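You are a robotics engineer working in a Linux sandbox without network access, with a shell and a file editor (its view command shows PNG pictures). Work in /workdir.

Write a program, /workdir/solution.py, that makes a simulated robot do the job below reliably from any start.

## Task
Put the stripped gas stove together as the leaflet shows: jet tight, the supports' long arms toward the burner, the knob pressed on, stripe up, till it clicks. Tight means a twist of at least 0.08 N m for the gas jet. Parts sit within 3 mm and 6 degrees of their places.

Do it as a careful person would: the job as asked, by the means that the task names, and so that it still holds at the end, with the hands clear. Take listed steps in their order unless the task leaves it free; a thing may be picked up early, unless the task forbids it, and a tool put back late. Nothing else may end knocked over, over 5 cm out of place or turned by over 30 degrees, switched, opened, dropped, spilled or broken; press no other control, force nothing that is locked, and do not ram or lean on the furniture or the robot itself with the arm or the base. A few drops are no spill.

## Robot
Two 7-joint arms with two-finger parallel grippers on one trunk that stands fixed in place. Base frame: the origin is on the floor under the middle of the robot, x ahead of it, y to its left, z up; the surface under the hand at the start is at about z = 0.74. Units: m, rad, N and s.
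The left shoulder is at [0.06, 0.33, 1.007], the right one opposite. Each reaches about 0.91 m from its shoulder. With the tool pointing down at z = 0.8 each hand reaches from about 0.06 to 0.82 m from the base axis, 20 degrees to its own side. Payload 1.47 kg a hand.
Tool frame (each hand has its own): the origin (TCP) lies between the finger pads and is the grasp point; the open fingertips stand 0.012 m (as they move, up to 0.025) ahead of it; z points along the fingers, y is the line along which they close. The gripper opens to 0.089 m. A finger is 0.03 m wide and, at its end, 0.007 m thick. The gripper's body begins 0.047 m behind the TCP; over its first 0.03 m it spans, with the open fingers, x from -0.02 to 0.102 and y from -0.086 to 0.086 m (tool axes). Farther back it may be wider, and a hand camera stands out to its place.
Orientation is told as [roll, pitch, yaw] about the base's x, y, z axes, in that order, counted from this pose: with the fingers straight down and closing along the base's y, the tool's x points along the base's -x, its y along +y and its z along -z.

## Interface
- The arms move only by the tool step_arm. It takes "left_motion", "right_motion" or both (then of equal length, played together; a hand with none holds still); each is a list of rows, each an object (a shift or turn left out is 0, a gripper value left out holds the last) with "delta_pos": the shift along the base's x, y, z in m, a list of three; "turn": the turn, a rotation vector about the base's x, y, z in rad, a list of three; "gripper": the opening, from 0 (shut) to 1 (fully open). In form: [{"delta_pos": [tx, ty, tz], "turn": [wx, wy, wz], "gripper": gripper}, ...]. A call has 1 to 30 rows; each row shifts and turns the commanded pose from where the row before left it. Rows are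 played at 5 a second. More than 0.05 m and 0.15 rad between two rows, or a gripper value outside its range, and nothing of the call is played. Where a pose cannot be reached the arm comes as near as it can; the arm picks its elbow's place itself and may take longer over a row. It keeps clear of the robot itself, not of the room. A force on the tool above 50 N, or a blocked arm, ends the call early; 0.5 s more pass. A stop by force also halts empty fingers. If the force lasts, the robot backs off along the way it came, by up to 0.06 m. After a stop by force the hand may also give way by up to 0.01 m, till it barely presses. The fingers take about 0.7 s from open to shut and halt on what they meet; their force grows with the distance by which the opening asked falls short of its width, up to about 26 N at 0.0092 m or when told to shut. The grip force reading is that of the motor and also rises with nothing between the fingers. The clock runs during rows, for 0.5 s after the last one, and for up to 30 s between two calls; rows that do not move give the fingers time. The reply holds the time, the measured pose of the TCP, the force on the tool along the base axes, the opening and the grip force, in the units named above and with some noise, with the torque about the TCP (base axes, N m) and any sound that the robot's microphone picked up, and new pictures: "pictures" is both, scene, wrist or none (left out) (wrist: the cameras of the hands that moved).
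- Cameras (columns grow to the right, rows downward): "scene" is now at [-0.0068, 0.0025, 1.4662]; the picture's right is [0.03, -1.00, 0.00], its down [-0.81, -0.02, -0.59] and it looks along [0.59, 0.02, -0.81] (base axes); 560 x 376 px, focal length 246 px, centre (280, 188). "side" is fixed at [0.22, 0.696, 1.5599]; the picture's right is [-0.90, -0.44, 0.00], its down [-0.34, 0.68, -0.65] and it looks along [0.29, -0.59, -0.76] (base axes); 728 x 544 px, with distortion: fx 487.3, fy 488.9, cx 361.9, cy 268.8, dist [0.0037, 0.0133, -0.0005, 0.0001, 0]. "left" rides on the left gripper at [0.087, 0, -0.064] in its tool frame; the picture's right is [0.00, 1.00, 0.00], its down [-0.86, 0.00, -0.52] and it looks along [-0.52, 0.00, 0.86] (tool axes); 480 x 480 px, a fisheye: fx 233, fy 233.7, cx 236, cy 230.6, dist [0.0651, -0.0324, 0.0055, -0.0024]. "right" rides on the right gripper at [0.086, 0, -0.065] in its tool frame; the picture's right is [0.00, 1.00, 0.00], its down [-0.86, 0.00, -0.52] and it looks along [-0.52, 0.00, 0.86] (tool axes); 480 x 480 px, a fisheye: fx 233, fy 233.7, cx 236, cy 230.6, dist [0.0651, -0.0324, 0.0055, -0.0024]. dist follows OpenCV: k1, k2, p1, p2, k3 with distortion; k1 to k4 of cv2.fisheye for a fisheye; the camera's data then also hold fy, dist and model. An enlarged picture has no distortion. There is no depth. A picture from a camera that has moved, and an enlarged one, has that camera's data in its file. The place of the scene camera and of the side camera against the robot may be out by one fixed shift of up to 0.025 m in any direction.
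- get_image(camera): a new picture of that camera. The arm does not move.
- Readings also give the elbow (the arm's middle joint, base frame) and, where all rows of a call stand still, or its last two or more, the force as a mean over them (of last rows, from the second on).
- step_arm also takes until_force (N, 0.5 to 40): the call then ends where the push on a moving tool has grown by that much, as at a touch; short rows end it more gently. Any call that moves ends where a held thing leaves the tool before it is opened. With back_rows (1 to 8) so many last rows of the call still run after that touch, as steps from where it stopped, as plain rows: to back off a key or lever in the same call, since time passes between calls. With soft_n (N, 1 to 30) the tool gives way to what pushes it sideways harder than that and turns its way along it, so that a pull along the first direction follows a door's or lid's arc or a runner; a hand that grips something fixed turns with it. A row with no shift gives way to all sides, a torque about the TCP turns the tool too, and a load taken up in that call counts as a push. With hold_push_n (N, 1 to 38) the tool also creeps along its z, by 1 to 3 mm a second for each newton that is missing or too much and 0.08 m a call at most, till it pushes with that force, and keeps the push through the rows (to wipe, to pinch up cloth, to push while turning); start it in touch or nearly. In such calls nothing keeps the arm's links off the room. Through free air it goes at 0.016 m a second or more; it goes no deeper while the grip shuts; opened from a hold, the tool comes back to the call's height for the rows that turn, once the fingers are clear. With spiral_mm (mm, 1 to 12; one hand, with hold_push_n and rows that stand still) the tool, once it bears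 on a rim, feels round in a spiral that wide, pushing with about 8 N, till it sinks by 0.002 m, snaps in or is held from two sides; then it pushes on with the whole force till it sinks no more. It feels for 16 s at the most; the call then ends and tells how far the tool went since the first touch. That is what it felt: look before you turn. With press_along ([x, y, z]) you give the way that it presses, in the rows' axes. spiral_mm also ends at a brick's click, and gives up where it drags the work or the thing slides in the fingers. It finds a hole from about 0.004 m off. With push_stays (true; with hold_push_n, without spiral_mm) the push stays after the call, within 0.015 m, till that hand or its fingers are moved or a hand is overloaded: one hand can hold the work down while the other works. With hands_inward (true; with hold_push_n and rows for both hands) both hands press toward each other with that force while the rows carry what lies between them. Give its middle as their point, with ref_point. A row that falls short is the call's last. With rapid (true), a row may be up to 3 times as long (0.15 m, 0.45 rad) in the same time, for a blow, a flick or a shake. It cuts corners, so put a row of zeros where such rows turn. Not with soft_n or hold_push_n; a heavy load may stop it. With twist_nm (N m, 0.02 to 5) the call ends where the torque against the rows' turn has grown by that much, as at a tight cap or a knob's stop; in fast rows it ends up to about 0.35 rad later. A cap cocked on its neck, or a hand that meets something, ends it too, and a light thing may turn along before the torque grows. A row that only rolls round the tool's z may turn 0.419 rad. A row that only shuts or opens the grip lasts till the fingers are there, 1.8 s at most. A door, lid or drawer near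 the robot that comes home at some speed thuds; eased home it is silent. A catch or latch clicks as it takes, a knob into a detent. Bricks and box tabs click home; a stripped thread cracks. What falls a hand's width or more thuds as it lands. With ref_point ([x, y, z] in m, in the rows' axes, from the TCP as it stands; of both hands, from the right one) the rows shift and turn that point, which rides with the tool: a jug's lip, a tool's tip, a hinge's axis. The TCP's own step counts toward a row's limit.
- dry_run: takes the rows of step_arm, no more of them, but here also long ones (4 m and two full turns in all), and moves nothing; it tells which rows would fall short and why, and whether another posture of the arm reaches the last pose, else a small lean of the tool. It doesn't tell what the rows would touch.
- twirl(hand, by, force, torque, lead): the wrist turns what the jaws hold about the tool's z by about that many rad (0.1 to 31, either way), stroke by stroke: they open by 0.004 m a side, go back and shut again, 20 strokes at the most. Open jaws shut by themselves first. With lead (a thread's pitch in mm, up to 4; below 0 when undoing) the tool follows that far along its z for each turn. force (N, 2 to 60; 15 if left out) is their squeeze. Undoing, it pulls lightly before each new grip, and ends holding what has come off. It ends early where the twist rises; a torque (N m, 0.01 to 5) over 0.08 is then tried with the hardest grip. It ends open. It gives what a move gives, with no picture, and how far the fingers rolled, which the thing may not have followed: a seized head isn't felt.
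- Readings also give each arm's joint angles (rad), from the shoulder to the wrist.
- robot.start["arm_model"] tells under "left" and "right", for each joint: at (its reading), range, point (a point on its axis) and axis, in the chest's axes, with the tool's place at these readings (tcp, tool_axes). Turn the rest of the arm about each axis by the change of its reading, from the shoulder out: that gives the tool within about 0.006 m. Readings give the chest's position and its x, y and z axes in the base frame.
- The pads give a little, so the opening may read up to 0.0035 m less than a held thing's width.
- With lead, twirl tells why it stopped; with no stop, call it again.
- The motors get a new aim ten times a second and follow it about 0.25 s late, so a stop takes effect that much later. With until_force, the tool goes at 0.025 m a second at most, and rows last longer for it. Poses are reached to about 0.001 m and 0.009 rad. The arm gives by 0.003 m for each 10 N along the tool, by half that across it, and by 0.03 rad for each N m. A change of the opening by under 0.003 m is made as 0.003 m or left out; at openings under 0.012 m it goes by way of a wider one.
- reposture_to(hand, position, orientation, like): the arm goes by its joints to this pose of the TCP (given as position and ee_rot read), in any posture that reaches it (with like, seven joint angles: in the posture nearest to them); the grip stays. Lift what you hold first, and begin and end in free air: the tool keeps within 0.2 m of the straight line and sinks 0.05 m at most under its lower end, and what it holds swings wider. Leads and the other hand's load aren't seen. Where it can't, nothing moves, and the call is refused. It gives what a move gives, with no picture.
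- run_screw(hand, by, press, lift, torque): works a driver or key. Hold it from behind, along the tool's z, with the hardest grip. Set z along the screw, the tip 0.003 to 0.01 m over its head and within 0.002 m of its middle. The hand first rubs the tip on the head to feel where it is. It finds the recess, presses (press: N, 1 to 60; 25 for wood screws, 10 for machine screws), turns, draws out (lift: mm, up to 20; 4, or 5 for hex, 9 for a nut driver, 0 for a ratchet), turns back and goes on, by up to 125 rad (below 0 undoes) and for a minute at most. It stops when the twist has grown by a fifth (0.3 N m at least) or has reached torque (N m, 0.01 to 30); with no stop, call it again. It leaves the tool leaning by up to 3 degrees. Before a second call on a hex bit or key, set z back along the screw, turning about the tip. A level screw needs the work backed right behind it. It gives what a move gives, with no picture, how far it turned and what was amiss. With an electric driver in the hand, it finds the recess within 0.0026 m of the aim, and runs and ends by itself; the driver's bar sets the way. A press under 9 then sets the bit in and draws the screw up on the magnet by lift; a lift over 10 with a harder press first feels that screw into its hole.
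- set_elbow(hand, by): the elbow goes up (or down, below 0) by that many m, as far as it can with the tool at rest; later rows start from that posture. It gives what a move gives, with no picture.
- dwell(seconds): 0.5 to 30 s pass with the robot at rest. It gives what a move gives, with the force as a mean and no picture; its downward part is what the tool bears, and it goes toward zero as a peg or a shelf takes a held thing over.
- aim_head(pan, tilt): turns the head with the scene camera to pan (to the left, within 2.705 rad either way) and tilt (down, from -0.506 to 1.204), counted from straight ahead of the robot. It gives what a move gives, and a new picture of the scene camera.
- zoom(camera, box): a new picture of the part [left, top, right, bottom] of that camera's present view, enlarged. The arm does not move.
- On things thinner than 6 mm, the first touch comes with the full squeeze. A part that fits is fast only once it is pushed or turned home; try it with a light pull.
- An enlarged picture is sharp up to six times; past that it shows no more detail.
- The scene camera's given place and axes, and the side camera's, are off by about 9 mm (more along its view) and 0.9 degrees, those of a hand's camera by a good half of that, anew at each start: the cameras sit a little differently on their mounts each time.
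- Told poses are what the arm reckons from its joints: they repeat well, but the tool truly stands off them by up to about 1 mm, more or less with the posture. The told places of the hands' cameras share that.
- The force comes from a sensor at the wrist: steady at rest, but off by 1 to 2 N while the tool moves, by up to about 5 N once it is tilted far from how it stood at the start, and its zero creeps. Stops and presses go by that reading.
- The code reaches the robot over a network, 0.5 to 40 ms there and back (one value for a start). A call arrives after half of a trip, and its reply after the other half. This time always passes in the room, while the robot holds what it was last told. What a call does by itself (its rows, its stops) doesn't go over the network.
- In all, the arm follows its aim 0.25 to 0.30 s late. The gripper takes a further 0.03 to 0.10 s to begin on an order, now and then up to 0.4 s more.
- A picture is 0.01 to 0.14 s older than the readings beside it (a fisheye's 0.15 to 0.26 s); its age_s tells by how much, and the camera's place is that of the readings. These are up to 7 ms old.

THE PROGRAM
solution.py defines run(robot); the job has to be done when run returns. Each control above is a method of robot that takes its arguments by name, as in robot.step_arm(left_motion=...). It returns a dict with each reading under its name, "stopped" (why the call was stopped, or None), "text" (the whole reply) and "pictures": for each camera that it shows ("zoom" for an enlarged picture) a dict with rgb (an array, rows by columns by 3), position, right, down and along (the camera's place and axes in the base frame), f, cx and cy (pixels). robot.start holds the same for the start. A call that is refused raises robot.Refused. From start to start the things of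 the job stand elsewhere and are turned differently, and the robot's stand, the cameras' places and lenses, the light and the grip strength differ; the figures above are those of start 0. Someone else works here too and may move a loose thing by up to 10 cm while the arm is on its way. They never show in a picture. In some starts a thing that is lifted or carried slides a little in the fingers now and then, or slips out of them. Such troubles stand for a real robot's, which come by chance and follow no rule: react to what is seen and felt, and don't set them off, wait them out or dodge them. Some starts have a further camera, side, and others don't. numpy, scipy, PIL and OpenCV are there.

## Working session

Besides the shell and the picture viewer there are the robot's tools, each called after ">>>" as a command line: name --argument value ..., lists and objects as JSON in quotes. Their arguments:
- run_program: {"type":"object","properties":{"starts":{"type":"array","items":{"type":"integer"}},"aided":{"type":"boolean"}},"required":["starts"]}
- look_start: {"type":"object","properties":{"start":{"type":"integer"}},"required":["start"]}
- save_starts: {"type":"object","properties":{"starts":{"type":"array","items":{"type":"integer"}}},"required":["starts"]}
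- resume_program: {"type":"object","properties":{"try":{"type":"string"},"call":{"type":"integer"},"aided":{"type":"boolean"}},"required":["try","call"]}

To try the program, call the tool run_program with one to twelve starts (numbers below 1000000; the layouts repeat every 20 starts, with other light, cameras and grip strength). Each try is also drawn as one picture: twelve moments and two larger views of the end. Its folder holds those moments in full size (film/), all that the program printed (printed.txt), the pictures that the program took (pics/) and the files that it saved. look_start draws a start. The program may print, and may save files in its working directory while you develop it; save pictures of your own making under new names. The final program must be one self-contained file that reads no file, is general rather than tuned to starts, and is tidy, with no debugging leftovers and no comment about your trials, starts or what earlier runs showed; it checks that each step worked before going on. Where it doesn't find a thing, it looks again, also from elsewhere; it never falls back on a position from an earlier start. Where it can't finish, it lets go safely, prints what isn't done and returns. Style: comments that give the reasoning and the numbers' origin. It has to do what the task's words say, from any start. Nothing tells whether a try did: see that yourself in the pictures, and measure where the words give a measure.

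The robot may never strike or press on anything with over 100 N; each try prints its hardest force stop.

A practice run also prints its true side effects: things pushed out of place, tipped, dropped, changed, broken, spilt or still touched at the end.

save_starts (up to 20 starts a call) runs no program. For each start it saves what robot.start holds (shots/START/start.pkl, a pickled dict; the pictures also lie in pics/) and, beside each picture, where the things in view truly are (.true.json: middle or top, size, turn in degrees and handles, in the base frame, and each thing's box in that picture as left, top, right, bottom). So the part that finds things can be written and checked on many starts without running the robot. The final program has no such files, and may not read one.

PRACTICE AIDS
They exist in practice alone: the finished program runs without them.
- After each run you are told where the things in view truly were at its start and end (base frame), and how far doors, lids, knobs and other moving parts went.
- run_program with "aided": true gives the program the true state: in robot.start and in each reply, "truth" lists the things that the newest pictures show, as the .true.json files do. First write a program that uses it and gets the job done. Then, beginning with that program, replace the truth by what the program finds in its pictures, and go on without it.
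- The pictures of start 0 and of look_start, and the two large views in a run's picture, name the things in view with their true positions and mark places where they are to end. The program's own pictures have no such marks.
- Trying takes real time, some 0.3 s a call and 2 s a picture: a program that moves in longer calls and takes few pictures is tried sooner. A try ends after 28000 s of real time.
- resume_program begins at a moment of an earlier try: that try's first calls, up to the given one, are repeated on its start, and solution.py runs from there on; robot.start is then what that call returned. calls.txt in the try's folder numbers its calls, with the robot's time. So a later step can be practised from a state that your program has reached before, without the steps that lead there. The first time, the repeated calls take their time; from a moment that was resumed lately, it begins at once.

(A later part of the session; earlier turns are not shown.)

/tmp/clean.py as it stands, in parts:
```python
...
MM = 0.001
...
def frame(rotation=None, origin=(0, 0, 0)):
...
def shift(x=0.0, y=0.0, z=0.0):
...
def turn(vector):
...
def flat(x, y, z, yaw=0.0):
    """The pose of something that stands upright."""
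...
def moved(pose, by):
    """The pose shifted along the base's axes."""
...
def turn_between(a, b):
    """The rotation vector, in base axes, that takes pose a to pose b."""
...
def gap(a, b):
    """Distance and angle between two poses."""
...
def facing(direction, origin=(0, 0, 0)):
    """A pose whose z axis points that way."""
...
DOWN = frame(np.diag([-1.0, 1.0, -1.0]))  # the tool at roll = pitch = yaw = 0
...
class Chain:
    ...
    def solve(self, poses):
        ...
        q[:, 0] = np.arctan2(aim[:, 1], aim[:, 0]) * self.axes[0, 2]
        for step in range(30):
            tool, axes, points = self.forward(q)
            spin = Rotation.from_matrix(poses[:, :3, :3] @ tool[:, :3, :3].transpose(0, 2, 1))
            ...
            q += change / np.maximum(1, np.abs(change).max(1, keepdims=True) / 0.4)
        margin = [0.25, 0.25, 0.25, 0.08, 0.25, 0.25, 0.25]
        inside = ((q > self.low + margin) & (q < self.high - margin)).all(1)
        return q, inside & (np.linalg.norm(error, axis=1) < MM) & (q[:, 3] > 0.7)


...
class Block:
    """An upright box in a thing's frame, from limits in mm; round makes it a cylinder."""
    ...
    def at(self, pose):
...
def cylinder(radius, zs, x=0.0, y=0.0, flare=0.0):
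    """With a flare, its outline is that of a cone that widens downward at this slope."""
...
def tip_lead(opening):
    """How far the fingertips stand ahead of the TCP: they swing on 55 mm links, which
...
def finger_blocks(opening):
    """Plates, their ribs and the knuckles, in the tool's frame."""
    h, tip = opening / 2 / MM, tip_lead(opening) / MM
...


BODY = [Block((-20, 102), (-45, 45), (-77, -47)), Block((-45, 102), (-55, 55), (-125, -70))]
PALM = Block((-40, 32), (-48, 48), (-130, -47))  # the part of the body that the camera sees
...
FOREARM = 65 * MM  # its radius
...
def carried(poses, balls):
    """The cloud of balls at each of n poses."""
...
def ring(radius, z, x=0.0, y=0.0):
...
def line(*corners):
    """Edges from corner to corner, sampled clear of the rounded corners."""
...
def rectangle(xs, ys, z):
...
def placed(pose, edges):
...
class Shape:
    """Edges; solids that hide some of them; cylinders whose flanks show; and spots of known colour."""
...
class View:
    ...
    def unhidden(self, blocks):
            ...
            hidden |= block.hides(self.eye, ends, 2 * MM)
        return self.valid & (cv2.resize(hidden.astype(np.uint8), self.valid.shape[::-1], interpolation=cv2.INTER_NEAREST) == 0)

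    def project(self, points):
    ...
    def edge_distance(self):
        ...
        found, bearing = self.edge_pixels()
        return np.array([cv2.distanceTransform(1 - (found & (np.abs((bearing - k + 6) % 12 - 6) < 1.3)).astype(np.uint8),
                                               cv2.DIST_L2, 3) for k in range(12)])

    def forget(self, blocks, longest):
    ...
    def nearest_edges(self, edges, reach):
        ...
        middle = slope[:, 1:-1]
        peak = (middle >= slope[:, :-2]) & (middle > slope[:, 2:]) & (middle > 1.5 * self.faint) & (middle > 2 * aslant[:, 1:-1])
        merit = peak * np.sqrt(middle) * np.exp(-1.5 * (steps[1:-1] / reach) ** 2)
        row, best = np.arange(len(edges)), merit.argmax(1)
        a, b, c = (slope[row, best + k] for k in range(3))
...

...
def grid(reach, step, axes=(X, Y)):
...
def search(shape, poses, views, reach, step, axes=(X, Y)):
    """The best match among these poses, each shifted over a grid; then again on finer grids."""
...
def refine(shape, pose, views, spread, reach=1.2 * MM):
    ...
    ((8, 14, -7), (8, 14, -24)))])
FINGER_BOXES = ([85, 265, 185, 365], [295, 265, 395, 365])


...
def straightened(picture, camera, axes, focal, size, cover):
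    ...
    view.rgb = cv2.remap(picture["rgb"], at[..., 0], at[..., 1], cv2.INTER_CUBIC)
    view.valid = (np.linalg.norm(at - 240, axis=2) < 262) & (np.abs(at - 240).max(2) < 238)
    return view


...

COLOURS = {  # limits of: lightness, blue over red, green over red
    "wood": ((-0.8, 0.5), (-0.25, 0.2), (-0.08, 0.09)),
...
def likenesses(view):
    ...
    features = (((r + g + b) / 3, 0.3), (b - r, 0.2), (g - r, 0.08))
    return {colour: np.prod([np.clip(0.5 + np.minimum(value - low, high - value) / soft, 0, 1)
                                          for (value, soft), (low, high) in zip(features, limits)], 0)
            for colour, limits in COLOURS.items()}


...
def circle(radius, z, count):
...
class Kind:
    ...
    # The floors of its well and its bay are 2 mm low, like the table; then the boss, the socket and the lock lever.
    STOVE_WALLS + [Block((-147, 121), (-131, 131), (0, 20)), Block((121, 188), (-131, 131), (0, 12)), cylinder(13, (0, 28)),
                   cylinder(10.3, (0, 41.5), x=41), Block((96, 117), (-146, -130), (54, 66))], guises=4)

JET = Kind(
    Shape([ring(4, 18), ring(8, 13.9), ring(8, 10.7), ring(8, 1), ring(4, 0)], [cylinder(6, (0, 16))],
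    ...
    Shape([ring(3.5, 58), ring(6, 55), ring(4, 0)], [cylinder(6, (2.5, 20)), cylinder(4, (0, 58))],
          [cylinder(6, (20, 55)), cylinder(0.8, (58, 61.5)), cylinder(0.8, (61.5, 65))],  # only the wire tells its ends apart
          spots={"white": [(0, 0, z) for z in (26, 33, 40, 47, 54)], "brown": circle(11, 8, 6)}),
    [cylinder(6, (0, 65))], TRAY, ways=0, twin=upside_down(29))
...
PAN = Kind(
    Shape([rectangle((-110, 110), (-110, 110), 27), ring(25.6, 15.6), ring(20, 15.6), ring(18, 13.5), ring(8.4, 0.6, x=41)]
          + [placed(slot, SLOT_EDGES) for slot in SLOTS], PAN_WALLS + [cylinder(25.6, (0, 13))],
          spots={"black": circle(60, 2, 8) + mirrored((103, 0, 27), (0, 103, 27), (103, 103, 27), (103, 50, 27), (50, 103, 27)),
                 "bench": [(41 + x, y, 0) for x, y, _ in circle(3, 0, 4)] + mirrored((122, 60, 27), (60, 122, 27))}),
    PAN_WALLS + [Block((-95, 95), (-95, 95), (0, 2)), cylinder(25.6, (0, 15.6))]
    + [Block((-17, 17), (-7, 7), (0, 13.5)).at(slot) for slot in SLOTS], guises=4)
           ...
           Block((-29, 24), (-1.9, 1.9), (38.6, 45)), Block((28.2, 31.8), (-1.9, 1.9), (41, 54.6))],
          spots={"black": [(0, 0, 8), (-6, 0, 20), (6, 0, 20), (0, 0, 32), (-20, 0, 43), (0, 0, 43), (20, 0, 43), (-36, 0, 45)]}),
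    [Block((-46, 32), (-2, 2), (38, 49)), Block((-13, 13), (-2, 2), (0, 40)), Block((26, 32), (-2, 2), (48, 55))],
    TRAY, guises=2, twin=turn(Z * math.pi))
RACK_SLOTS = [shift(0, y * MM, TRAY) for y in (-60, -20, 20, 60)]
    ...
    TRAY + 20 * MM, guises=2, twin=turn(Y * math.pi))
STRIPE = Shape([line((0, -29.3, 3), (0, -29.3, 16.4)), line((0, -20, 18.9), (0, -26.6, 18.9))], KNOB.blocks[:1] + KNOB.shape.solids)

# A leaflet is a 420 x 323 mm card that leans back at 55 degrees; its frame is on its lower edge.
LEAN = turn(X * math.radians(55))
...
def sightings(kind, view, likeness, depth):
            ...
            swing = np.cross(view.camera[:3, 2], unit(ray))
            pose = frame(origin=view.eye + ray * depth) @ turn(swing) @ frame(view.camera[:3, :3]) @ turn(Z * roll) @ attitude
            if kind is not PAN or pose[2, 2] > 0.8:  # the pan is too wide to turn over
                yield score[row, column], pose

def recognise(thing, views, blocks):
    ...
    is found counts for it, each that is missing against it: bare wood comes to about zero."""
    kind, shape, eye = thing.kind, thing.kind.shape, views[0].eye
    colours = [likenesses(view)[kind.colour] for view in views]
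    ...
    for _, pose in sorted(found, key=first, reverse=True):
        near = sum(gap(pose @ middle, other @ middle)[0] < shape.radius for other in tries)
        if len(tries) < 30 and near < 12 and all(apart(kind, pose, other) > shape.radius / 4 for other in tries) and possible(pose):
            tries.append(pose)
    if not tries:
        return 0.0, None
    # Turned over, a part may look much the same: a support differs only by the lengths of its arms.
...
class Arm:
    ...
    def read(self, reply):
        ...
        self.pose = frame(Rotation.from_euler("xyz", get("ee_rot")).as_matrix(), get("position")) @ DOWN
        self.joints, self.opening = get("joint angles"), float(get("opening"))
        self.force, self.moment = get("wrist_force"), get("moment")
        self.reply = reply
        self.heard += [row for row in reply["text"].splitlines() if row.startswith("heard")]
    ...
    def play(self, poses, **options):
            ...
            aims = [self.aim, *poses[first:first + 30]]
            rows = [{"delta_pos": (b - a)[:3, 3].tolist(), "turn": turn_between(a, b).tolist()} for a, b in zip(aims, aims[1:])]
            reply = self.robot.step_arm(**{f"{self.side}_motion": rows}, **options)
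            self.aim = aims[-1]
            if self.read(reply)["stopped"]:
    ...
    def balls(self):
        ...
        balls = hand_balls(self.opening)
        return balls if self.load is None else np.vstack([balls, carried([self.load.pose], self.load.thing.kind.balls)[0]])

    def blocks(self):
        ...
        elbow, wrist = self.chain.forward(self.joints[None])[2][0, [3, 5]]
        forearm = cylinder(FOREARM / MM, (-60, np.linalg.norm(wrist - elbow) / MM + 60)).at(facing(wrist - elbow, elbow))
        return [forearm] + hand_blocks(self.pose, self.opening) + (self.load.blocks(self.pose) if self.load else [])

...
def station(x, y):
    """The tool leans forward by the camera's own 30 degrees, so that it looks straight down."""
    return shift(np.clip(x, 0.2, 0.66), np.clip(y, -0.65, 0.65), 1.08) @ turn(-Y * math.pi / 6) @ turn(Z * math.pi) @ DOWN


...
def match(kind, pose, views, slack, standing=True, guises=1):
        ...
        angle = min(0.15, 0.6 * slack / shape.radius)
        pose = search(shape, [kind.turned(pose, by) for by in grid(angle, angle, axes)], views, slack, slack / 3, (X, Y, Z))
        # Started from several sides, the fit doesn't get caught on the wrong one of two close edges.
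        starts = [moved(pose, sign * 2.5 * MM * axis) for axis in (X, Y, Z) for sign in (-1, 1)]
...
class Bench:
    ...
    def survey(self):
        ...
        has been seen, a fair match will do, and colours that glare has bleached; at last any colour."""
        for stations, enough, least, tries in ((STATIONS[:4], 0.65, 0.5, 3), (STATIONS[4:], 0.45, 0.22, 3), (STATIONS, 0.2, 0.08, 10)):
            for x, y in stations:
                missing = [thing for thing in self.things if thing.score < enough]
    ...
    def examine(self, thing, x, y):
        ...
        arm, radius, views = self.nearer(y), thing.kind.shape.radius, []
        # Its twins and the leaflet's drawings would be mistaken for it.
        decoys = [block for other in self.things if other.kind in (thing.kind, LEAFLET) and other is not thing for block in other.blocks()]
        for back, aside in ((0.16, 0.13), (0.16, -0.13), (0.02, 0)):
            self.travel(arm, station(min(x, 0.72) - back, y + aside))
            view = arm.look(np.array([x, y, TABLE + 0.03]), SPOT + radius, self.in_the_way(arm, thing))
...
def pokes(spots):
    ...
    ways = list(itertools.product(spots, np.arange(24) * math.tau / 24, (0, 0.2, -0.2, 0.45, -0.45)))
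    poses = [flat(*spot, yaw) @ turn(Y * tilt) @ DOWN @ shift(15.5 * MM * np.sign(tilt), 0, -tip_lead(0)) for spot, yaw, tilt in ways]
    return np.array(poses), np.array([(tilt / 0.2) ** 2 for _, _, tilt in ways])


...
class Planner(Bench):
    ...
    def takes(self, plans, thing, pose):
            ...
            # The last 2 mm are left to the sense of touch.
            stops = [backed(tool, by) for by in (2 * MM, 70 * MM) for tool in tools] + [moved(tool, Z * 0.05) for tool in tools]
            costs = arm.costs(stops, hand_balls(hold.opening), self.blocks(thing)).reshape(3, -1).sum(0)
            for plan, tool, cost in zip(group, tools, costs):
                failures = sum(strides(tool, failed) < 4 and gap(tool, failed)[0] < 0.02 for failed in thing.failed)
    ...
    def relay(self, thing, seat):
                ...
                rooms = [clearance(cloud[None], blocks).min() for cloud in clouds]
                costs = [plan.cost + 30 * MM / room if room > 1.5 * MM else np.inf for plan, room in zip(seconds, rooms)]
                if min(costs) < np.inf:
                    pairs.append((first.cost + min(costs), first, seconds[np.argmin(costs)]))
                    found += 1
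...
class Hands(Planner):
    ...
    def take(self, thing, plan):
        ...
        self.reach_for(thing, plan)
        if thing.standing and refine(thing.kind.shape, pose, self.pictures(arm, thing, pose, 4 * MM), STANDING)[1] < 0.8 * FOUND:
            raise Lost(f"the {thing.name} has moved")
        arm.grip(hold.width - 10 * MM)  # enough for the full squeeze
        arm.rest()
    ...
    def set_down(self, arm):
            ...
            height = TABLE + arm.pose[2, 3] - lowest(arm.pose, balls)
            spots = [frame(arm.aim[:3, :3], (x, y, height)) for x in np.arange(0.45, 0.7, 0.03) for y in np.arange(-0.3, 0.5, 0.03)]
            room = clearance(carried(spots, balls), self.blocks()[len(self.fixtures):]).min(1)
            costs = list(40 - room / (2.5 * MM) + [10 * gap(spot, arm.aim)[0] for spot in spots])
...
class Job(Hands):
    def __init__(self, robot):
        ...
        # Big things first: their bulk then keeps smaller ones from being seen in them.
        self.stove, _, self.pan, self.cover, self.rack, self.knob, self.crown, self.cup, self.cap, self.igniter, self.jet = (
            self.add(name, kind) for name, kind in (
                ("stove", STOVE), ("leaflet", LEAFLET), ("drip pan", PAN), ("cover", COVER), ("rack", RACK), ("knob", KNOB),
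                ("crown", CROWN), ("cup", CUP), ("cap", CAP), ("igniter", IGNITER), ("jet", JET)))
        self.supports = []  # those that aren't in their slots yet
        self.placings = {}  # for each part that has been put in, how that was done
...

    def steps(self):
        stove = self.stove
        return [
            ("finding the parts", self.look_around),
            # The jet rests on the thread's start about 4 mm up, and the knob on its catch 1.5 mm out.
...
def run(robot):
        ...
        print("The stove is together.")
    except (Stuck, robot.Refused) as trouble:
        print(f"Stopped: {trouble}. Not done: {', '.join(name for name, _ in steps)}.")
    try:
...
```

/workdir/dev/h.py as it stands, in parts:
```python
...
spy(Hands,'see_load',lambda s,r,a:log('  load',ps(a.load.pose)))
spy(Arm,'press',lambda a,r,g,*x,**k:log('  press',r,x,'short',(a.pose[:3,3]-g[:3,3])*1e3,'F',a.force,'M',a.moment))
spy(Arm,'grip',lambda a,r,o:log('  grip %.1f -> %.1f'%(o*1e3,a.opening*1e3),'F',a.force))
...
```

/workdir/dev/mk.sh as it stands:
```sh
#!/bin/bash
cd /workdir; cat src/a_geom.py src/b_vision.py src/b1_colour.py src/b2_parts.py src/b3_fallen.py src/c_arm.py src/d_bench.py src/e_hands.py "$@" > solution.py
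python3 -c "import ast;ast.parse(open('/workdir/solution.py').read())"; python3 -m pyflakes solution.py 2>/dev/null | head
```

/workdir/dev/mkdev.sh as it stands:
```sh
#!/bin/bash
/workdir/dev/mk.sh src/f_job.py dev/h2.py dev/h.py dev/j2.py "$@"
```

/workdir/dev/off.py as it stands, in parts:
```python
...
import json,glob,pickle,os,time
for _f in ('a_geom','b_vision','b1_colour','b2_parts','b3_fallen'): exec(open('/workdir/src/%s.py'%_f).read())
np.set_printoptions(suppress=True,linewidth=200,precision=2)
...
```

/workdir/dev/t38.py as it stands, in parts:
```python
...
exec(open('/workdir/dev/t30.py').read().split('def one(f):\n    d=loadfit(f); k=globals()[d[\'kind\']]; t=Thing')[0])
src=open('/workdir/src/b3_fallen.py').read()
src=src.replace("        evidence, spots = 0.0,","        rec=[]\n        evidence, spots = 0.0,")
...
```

```bash
cd /workdir && cp -r src src_v5 && python3 - <<'E'
def sub(f,a,b,n=1):
    f='src/'+f+'.py'; s=open(f).read(); assert s.count(a)==n,(f,a,s.count(a)); open(f,'w').write(s.replace(a,b))
s=open('src/a_geom.py').read()
open('src/a_geom.py','w').write('''"""Put the stripped gas stove together, in the leaflet's order: jet, igniter, drip pan,
cup, crown, cap, four pan supports, cover, knob.

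Only the hand cameras are used. Each is first calibrated on its own fingers. A thing is found
by its colours and then measured by fitting a wire model to the edges in enlarged pictures,
which is good to about half a millimetre from close by. Grasps and paths are chosen with the
robot's own arm model, clear of all known things. Parts are seated by touch and checked by eye;
the jet is checked by its torque, the knob by its click and a light pull. A part that slips or
is moved is looked for and taken anew, from hand to hand if it has fallen over.

Units are m, rad and N, unless a comment says mm.
"""

'''+s)
sub('a_geom','''        for step in range(30):
''','''        for step in range(30):  # damped least squares, in which a radian of the tool's turn counts as 0.3 m
''')
sub('a_geom','''        margin = [0.25, 0.25, 0.25, 0.08, 0.25, 0.25, 0.25]
''','''        # The robot solves for its own posture, so ours must leave some way to each stop and to a straight elbow.
        margin = [0.25, 0.25, 0.25, 0.08, 0.25, 0.25, 0.25]
''')
sub('a_geom','''    """Plates, their ribs and the knuckles, in the tool's frame."""''','''    """Plates, their ribs, the knuckles and the links, in the tool's frame, as measured in pictures."""''')
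sub('a_geom','''BODY = [Block''','''# The gripper's body is as stated; behind it come the camera and the wrist, taken on the large side.
BODY = [Block''')
V='b_vision'
sub(V,'''        return self.valid & (cv2.resize(hidden.astype(np.uint8), self.valid.shape[::-1], interpolation=cv2.INTER_NEAREST) == 0)
''','''        hidden = cv2.resize(hidden.astype(np.uint8), self.valid.shape[::-1], interpolation=cv2.INTER_NEAREST)
        return self.valid & (hidden == 0)
''')
sub(V,'''        return np.array([cv2.distanceTransform(1 - (found & (np.abs((bearing - k + 6) % 12 - 6) < 1.3)).astype(np.uint8),
                                               cv2.DIST_L2, 3) for k in range(12)])
''','''        layers = [found & (np.abs((bearing - k + 6) % 12 - 6) < 1.3) for k in range(12)]
        return np.array([cv2.distanceTransform(1 - layer.astype(np.uint8), cv2.DIST_L2, 3) for layer in layers])
''')
sub(V,'''        peak = (middle >= slope[:, :-2]) & (middle > slope[:, 2:]) & (middle > 1.5 * self.faint) & (middle > 2 * aslant[:, 1:-1])
''','''        peak = (middle >= slope[:, :-2]) & (middle > slope[:, 2:])
        peak &= (middle > 1.5 * self.faint) & (middle > 2 * aslant[:, 1:-1])  # clear, and within 27 degrees of ours
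''')
sub(V,'''    view.valid = (np.linalg.norm(at - 240, axis=2) < 262) & (np.abs(at - 240).max(2) < 238)
''','''    # The picture is 480 px square; its corners are too dark and too bent to be of use.
    view.valid = (np.linalg.norm(at - 240, axis=2) < 262) & (np.abs(at - 240).max(2) < 238)
''')
sub(V,'''FINGER_BOXES = ([85, 265, 185, 365], [295, 265, 395, 365])
''','''FINGER_BOXES = ([85, 265, 185, 365], [295, 265, 395, 365])  # where their ends fall in its picture, 14 mm to spare
''')
C='b1_colour'
sub(C,'''    return {colour: np.prod([np.clip(0.5 + np.minimum(value - low, high - value) / soft, 0, 1)
                                          for (value''','''    return {colour: np.prod([np.clip(0.5 + np.minimum(value - low, high - value) / soft, 0, 1)
                             for (value''')
sub(C,"COLOURS = {  # limits of: lightness, blue over red, green over red","COLOURS = {  # limits of lightness, blue over red and green over red, wide enough for shade and glare")
P='b2_parts'
sub(P,'''    STOVE_WALLS + [Block((-147, 121), (-131, 131), (0, 20)), Block((121, 188), (-131, 131), (0, 12)), cylinder(13, (0, 28)),
                   cylinder(10.3, (0, 41.5), x=41), Block((96, 117), (-146, -130), (54, 66))], guises=4)
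''','''    STOVE_WALLS + [Block((-147, 121), (-131, 131), (0, 20)), Block((121, 188), (-131, 131), (0, 12)),
                   cylinder(13, (0, 28)), cylinder(10.3, (0, 41.5), x=41), Block((96, 117), (-146, -130), (54, 66))],
    guises=4)
''')
sub(P,'''          [cylinder(6, (20, 55)), cylinder(0.8, (58, 61.5)), cylinder(0.8, (61.5, 65))],  # only the wire tells its ends apart
''','''          [cylinder(6, (20, 55)), cylinder(0.8, (58, 61.5)), cylinder(0.8, (61.5, 65))],  # its body and its wire
''')
sub(P,'''    Shape([rectangle((-110, 110), (-110, 110), 27), ring(25.6, 15.6), ring(20, 15.6), ring(18, 13.5), ring(8.4, 0.6, x=41)]
          + [placed(slot, SLOT_EDGES) for slot in SLOTS], PAN_WALLS + [cylinder(25.6, (0, 13))],
          spots={"black": circle(60, 2, 8) + mirrored((103, 0, 27), (0, 103, 27), (103, 103, 27), (103, 50, 27), (50, 103, 27)),
''','''    Shape([rectangle((-110, 110), (-110, 110), 27), ring(25.6, 15.6), ring(20, 15.6), ring(18, 13.5),
           ring(8.4, 0.6, x=41)] + [placed(slot, SLOT_EDGES) for slot in SLOTS], PAN_WALLS + [cylinder(25.6, (0, 13))],
          spots={"black": circle(60, 2, 8)
                 + mirrored((103, 0, 27), (0, 103, 27), (103, 103, 27), (103, 50, 27), (50, 103, 27)),
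''')
sub(P,'''          spots={"black": [(0, 0, 8), (-6, 0, 20), (6, 0, 20), (0, 0, 32), (-20, 0, 43), (0, 0, 43), (20, 0, 43), (-36, 0, 45)]}),
''','''          spots={"black": [(0, 0, 8), (-6, 0, 20), (6, 0, 20), (0, 0, 32),
                           (-20, 0, 43), (0, 0, 43), (20, 0, 43), (-36, 0, 45)]}),
''')
sub(P,'''STRIPE = Shape([line((0, -29.3, 3), (0, -29.3, 16.4)), line((0, -20, 18.9), (0, -26.6, 18.9))], KNOB.blocks[:1] + KNOB.shape.solids)
''','''STRIPE = Shape([line((0, -29.3, 3), (0, -29.3, 16.4)), line((0, -20, 18.9), (0, -26.6, 18.9))],
               KNOB.blocks[:1] + KNOB.shape.solids)
''')
F='b3_fallen'
sub(F,'''            pose = frame(origin=view.eye + ray * depth) @ turn(swing) @ frame(view.camera[:3, :3]) @ turn(Z * roll) @ attitude
''','''            pose = moved(turn(swing) @ frame(view.camera[:3, :3]) @ turn(Z * roll), view.eye + ray * depth) @ attitude
''')
sub(F,'''        near = sum(gap(pose @ middle, other @ middle)[0] < shape.radius for other in tries)
        if len(tries) < 30 and near < 12 and all(apart(kind, pose, other) > shape.radius / 4 for other in tries) and possible(pose):
            tries.append(pose)
''','''        near = sum(gap(pose @ middle, other @ middle)[0] < shape.radius for other in tries)
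        new = all(apart(kind, pose, other) > shape.radius / 4 for other in tries)
        if len(tries) < 30 and near < 12 and new and possible(pose):  # no one spot may use up all the tries
            tries.append(pose)
''')
sub(F,"kind, shape, eye = thing.kind, thing.kind.shape, views[0].eye","kind, shape = thing.kind, thing.kind.shape")
A='c_arm'
sub(A,'''            rows = [{"delta_pos": (b - a)[:3, 3].tolist(), "turn": turn_between(a, b).tolist()} for a, b in zip(aims, aims[1:])]
''','''            rows = [{"delta_pos": (b - a)[:3, 3].tolist(), "turn": turn_between(a, b).tolist()}
                    for a, b in zip(aims, aims[1:])]
''')
sub(A,'''        return balls if self.load is None else np.vstack([balls, carried([self.load.pose], self.load.thing.kind.balls)[0]])
''','''        return np.vstack([balls, carried([self.load.pose], self.load.thing.kind.balls)[0]]) if self.load else balls
''')
sub(A,'''        forearm = cylinder(FOREARM / MM, (-60, np.linalg.norm(wrist - elbow) / MM + 60)).at(facing(wrist - elbow, elbow))
''','''        length = np.linalg.norm(wrist - elbow) / MM
        forearm = cylinder(FOREARM / MM, (-60, length + 60)).at(facing(wrist - elbow, elbow))
''')
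sub(A,'''        self.joints, self.opening = get("joint angles"), float(get("opening"))
        self.force, self.moment = get("wrist_force"), get("moment")
''','''        self.joints, self.opening, self.force = get("joint angles"), float(get("opening")), get("wrist_force")
''')
B='d_bench'
sub(B,'''    return shift(np.clip(x, 0.2, 0.66), np.clip(y, -0.65, 0.65), 1.08) @ turn(-Y * math.pi / 6) @ turn(Z * math.pi) @ DOWN
''','''    place = shift(np.clip(x, 0.2, 0.66), np.clip(y, -0.65, 0.65), 1.08)  # what the arms reach at that height
    return place @ turn(-Y * math.pi / 6) @ turn(Z * math.pi) @ DOWN
''')
sub(B,'''        pose = search(shape, [kind.turned(pose, by) for by in grid(angle, angle, axes)], views, slack, slack / 3, (X, Y, Z))
''','''        poses = [kind.turned(pose, by) for by in grid(angle, angle, axes)]
        pose = search(shape, poses, views, slack, slack / 3, (X, Y, Z))
''')
sub(B,'''        for stations, enough, least, tries in ((STATIONS[:4], 0.65, 0.5, 3), (STATIONS[4:], 0.45, 0.22, 3), (STATIONS, 0.2, 0.08, 10)):
''','''        rounds = (STATIONS[:4], 0.65, 0.5, 3), (STATIONS[4:], 0.45, 0.22, 3), (STATIONS, 0.2, 0.08, 10)
        for stations, enough, least, tries in rounds:
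''')
sub(B,'''        decoys = [block for other in self.things if other.kind in (thing.kind, LEAFLET) and other is not thing for block in other.blocks()]
''','''        decoys = [block for other in self.things if other.kind in (thing.kind, LEAFLET) and other is not thing
                  for block in other.blocks()]
''')
sub(B,"# Its twins and the leaflet's drawings would be mistaken for it.","# Others of its kind and the leaflet's drawings would be mistaken for it.")
H='e_hands'
sub(H,'''    poses = [flat(*spot, yaw) @ turn(Y * tilt) @ DOWN @ shift(15.5 * MM * np.sign(tilt), 0, -tip_lead(0)) for spot, yaw, tilt in ways]
''','''    poses = [flat(*spot, yaw) @ turn(Y * tilt) @ DOWN @ shift(15.5 * MM * np.sign(tilt), 0, -tip_lead(0))
             for spot, yaw, tilt in ways]
''')
sub(H,'''            stops = [backed(tool, by) for by in (2 * MM, 70 * MM) for tool in tools] + [moved(tool, Z * 0.05) for tool in tools]
''','''            stops = [backed(tool, by) for by in (2 * MM, 70 * MM) for tool in tools]
            stops += [moved(tool, Z * 0.05) for tool in tools]
''')
sub(H,'''                costs = [plan.cost + 30 * MM / room if room > 1.5 * MM else np.inf for plan, room in zip(seconds, rooms)]
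''','''                costs = [plan.cost + 30 * MM / room if room > 1.5 * MM else np.inf
                         for plan, room in zip(seconds, rooms)]
''')
sub(H,'''        if thing.standing and refine(thing.kind.shape, pose, self.pictures(arm, thing, pose, 4 * MM), STANDING)[1] < 0.8 * FOUND:
            raise Lost(f"the {thing.name} has moved")
''','''        if thing.standing:  # someone may have moved it while the hand came down
            views = self.pictures(arm, thing, pose, 4 * MM)
            if refine(thing.kind.shape, pose, views, STANDING)[1] < 0.8 * FOUND:  # the fingers shade some of it
                raise Lost(f"the {thing.name} has moved")
''')
sub(H,'''            spots = [frame(arm.aim[:3, :3], (x, y, height)) for x in np.arange(0.45, 0.7, 0.03) for y in np.arange(-0.3, 0.5, 0.03)]
''','''            spots = [frame(arm.aim[:3, :3], (x, y, height))  # over the part of the bench that both hands reach
                     for x in np.arange(0.45, 0.7, 0.03) for y in np.arange(-0.3, 0.5, 0.03)]
''')
J='f_job'
sub(J,'''        self.stove, _, self.pan, self.cover, self.rack, self.knob, self.crown, self.cup, self.cap, self.igniter, self.jet = (
            self.add(name, kind) for name, kind in (
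                ("stove", STOVE), ("leaflet", LEAFLET), ("drip pan", PAN), ("cover", COVER), ("rack", RACK), ("knob", KNOB),
                ("crown", CROWN), ("cup", CUP), ("cap", CAP), ("igniter", IGNITER), ("jet", JET)))
''','''        self.stove = self.add("stove", STOVE)
        self.add("leaflet", LEAFLET)
        self.pan, self.cover = self.add("drip pan", PAN), self.add("cover", COVER)
        self.rack, self.knob = self.add("rack", RACK), self.add("knob", KNOB)
        self.crown, self.cup, self.cap = self.add("crown", CROWN), self.add("cup", CUP), self.add("cap", CAP)
        self.igniter, self.jet = self.add("igniter", IGNITER), self.add("jet", JET)
''')
sub(J,'''    def steps(self):
        stove = self.stove
''','''    def steps(self):
        """The seats' places and depths are measured on the stove and the parts, like their shapes."""
        stove = self.stove
''')
sub(J,'''    except (Stuck, robot.Refused) as trouble:
        print(f"Stopped: {trouble}.''','''    except Exception as trouble:  # whatever it was, the hands are still to let go safely
        print(f"Stopped: {trouble}.''')
s=open('dev/h.py').read().replace(",'M',a.moment",""); open('dev/h.py','w').write(s)
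E
cat src/{a_geom,b_vision,b1_colour,b2_parts,b3_fallen,c_arm,d_bench,e_hands,f_job}.py > /tmp/clean.py; python3 dev/lint.py /tmp/clean.py; wc -l /tmp/clean.py; sed -n '/^def run/,$p' /tmp/clean.py
```

```text
undefined set()
long []
2061 /tmp/clean.py
def run(robot):
    job = Job(robot)
    steps = job.steps()
    try:
        while steps:
            steps[0][1]()
            steps.pop(0)
        print("The stove is together.")
    except Exception as trouble:  # whatever it was, the hands are still to let go safely
        print(f"Stopped: {trouble}. Not done: {', '.join(name for name, _ in steps)}.")
    try:
        job.leave()
    except (Stuck, robot.Refused) as trouble:
        print(f"The hands aren't parked: {trouble}.")
```

```bash
cd /workdir && cat >> dev/j2.py <<'E'
_steps0=Job.steps
def _traced(f):
    def g():
        try: f()
        except Exception: log(traceback.format_exc()); raise
    return g
Job.steps=lambda self:[(n,_traced(f)) for n,f in _steps0(self)]
E
dev/mk.sh src/f_job.py; cmp solution.py /tmp/clean.py; ls runs/032_start7012 | grep -v "^[ofxc]_\|^state" ; ls runs/032_start7012/film; head -c 600 runs/032_start7012/calls.txt
```

```text
calls.txt
film
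film.png
log.txt
pics
printed.txt
solution.py
start.pkl
00_0s.png
01_35s.png
02_68s.png
03_105s.png
04_235s.png
05_320s.png
06_513s.png
07_703s.png
08_890s.png
09_1043s.png
10_1219s.png
11_1309s.png
1 3.2 s reposture_to
2 5.9 s reposture_to
3 6.7 s step_arm
4 6.7 s zoom
5 6.7 s zoom
6 8.9 s step_arm
7 10.7 s reposture_to
8 11.4 s step_arm
9 12.4 s dwell
10 12.4 s zoom
11 12.5 s zoom
12 13.6 s step_arm
13 13.7 s zoom
14 13.7 s zoom
15 15.9 s step_arm
16 17.6 s reposture_to
17 18.4 s step_arm
18 19.4 s dwell
19 21.6 s step_arm
20 23.4 s reposture_to
21 24.1 s step_arm
22 25.1 s dwell
23 25.2 s zoom
24 25.2 s zoom
25 27.8 s step_arm
26 29.5 s reposture_to
27 30.3 s step_arm
28 31.3 s dwell
29 34.9 s step_arm
30 37.0 s reposture_to
31 37.8 s step_arm
32 38.8 s dwell
33 38.8 s get_image
34 39.
```

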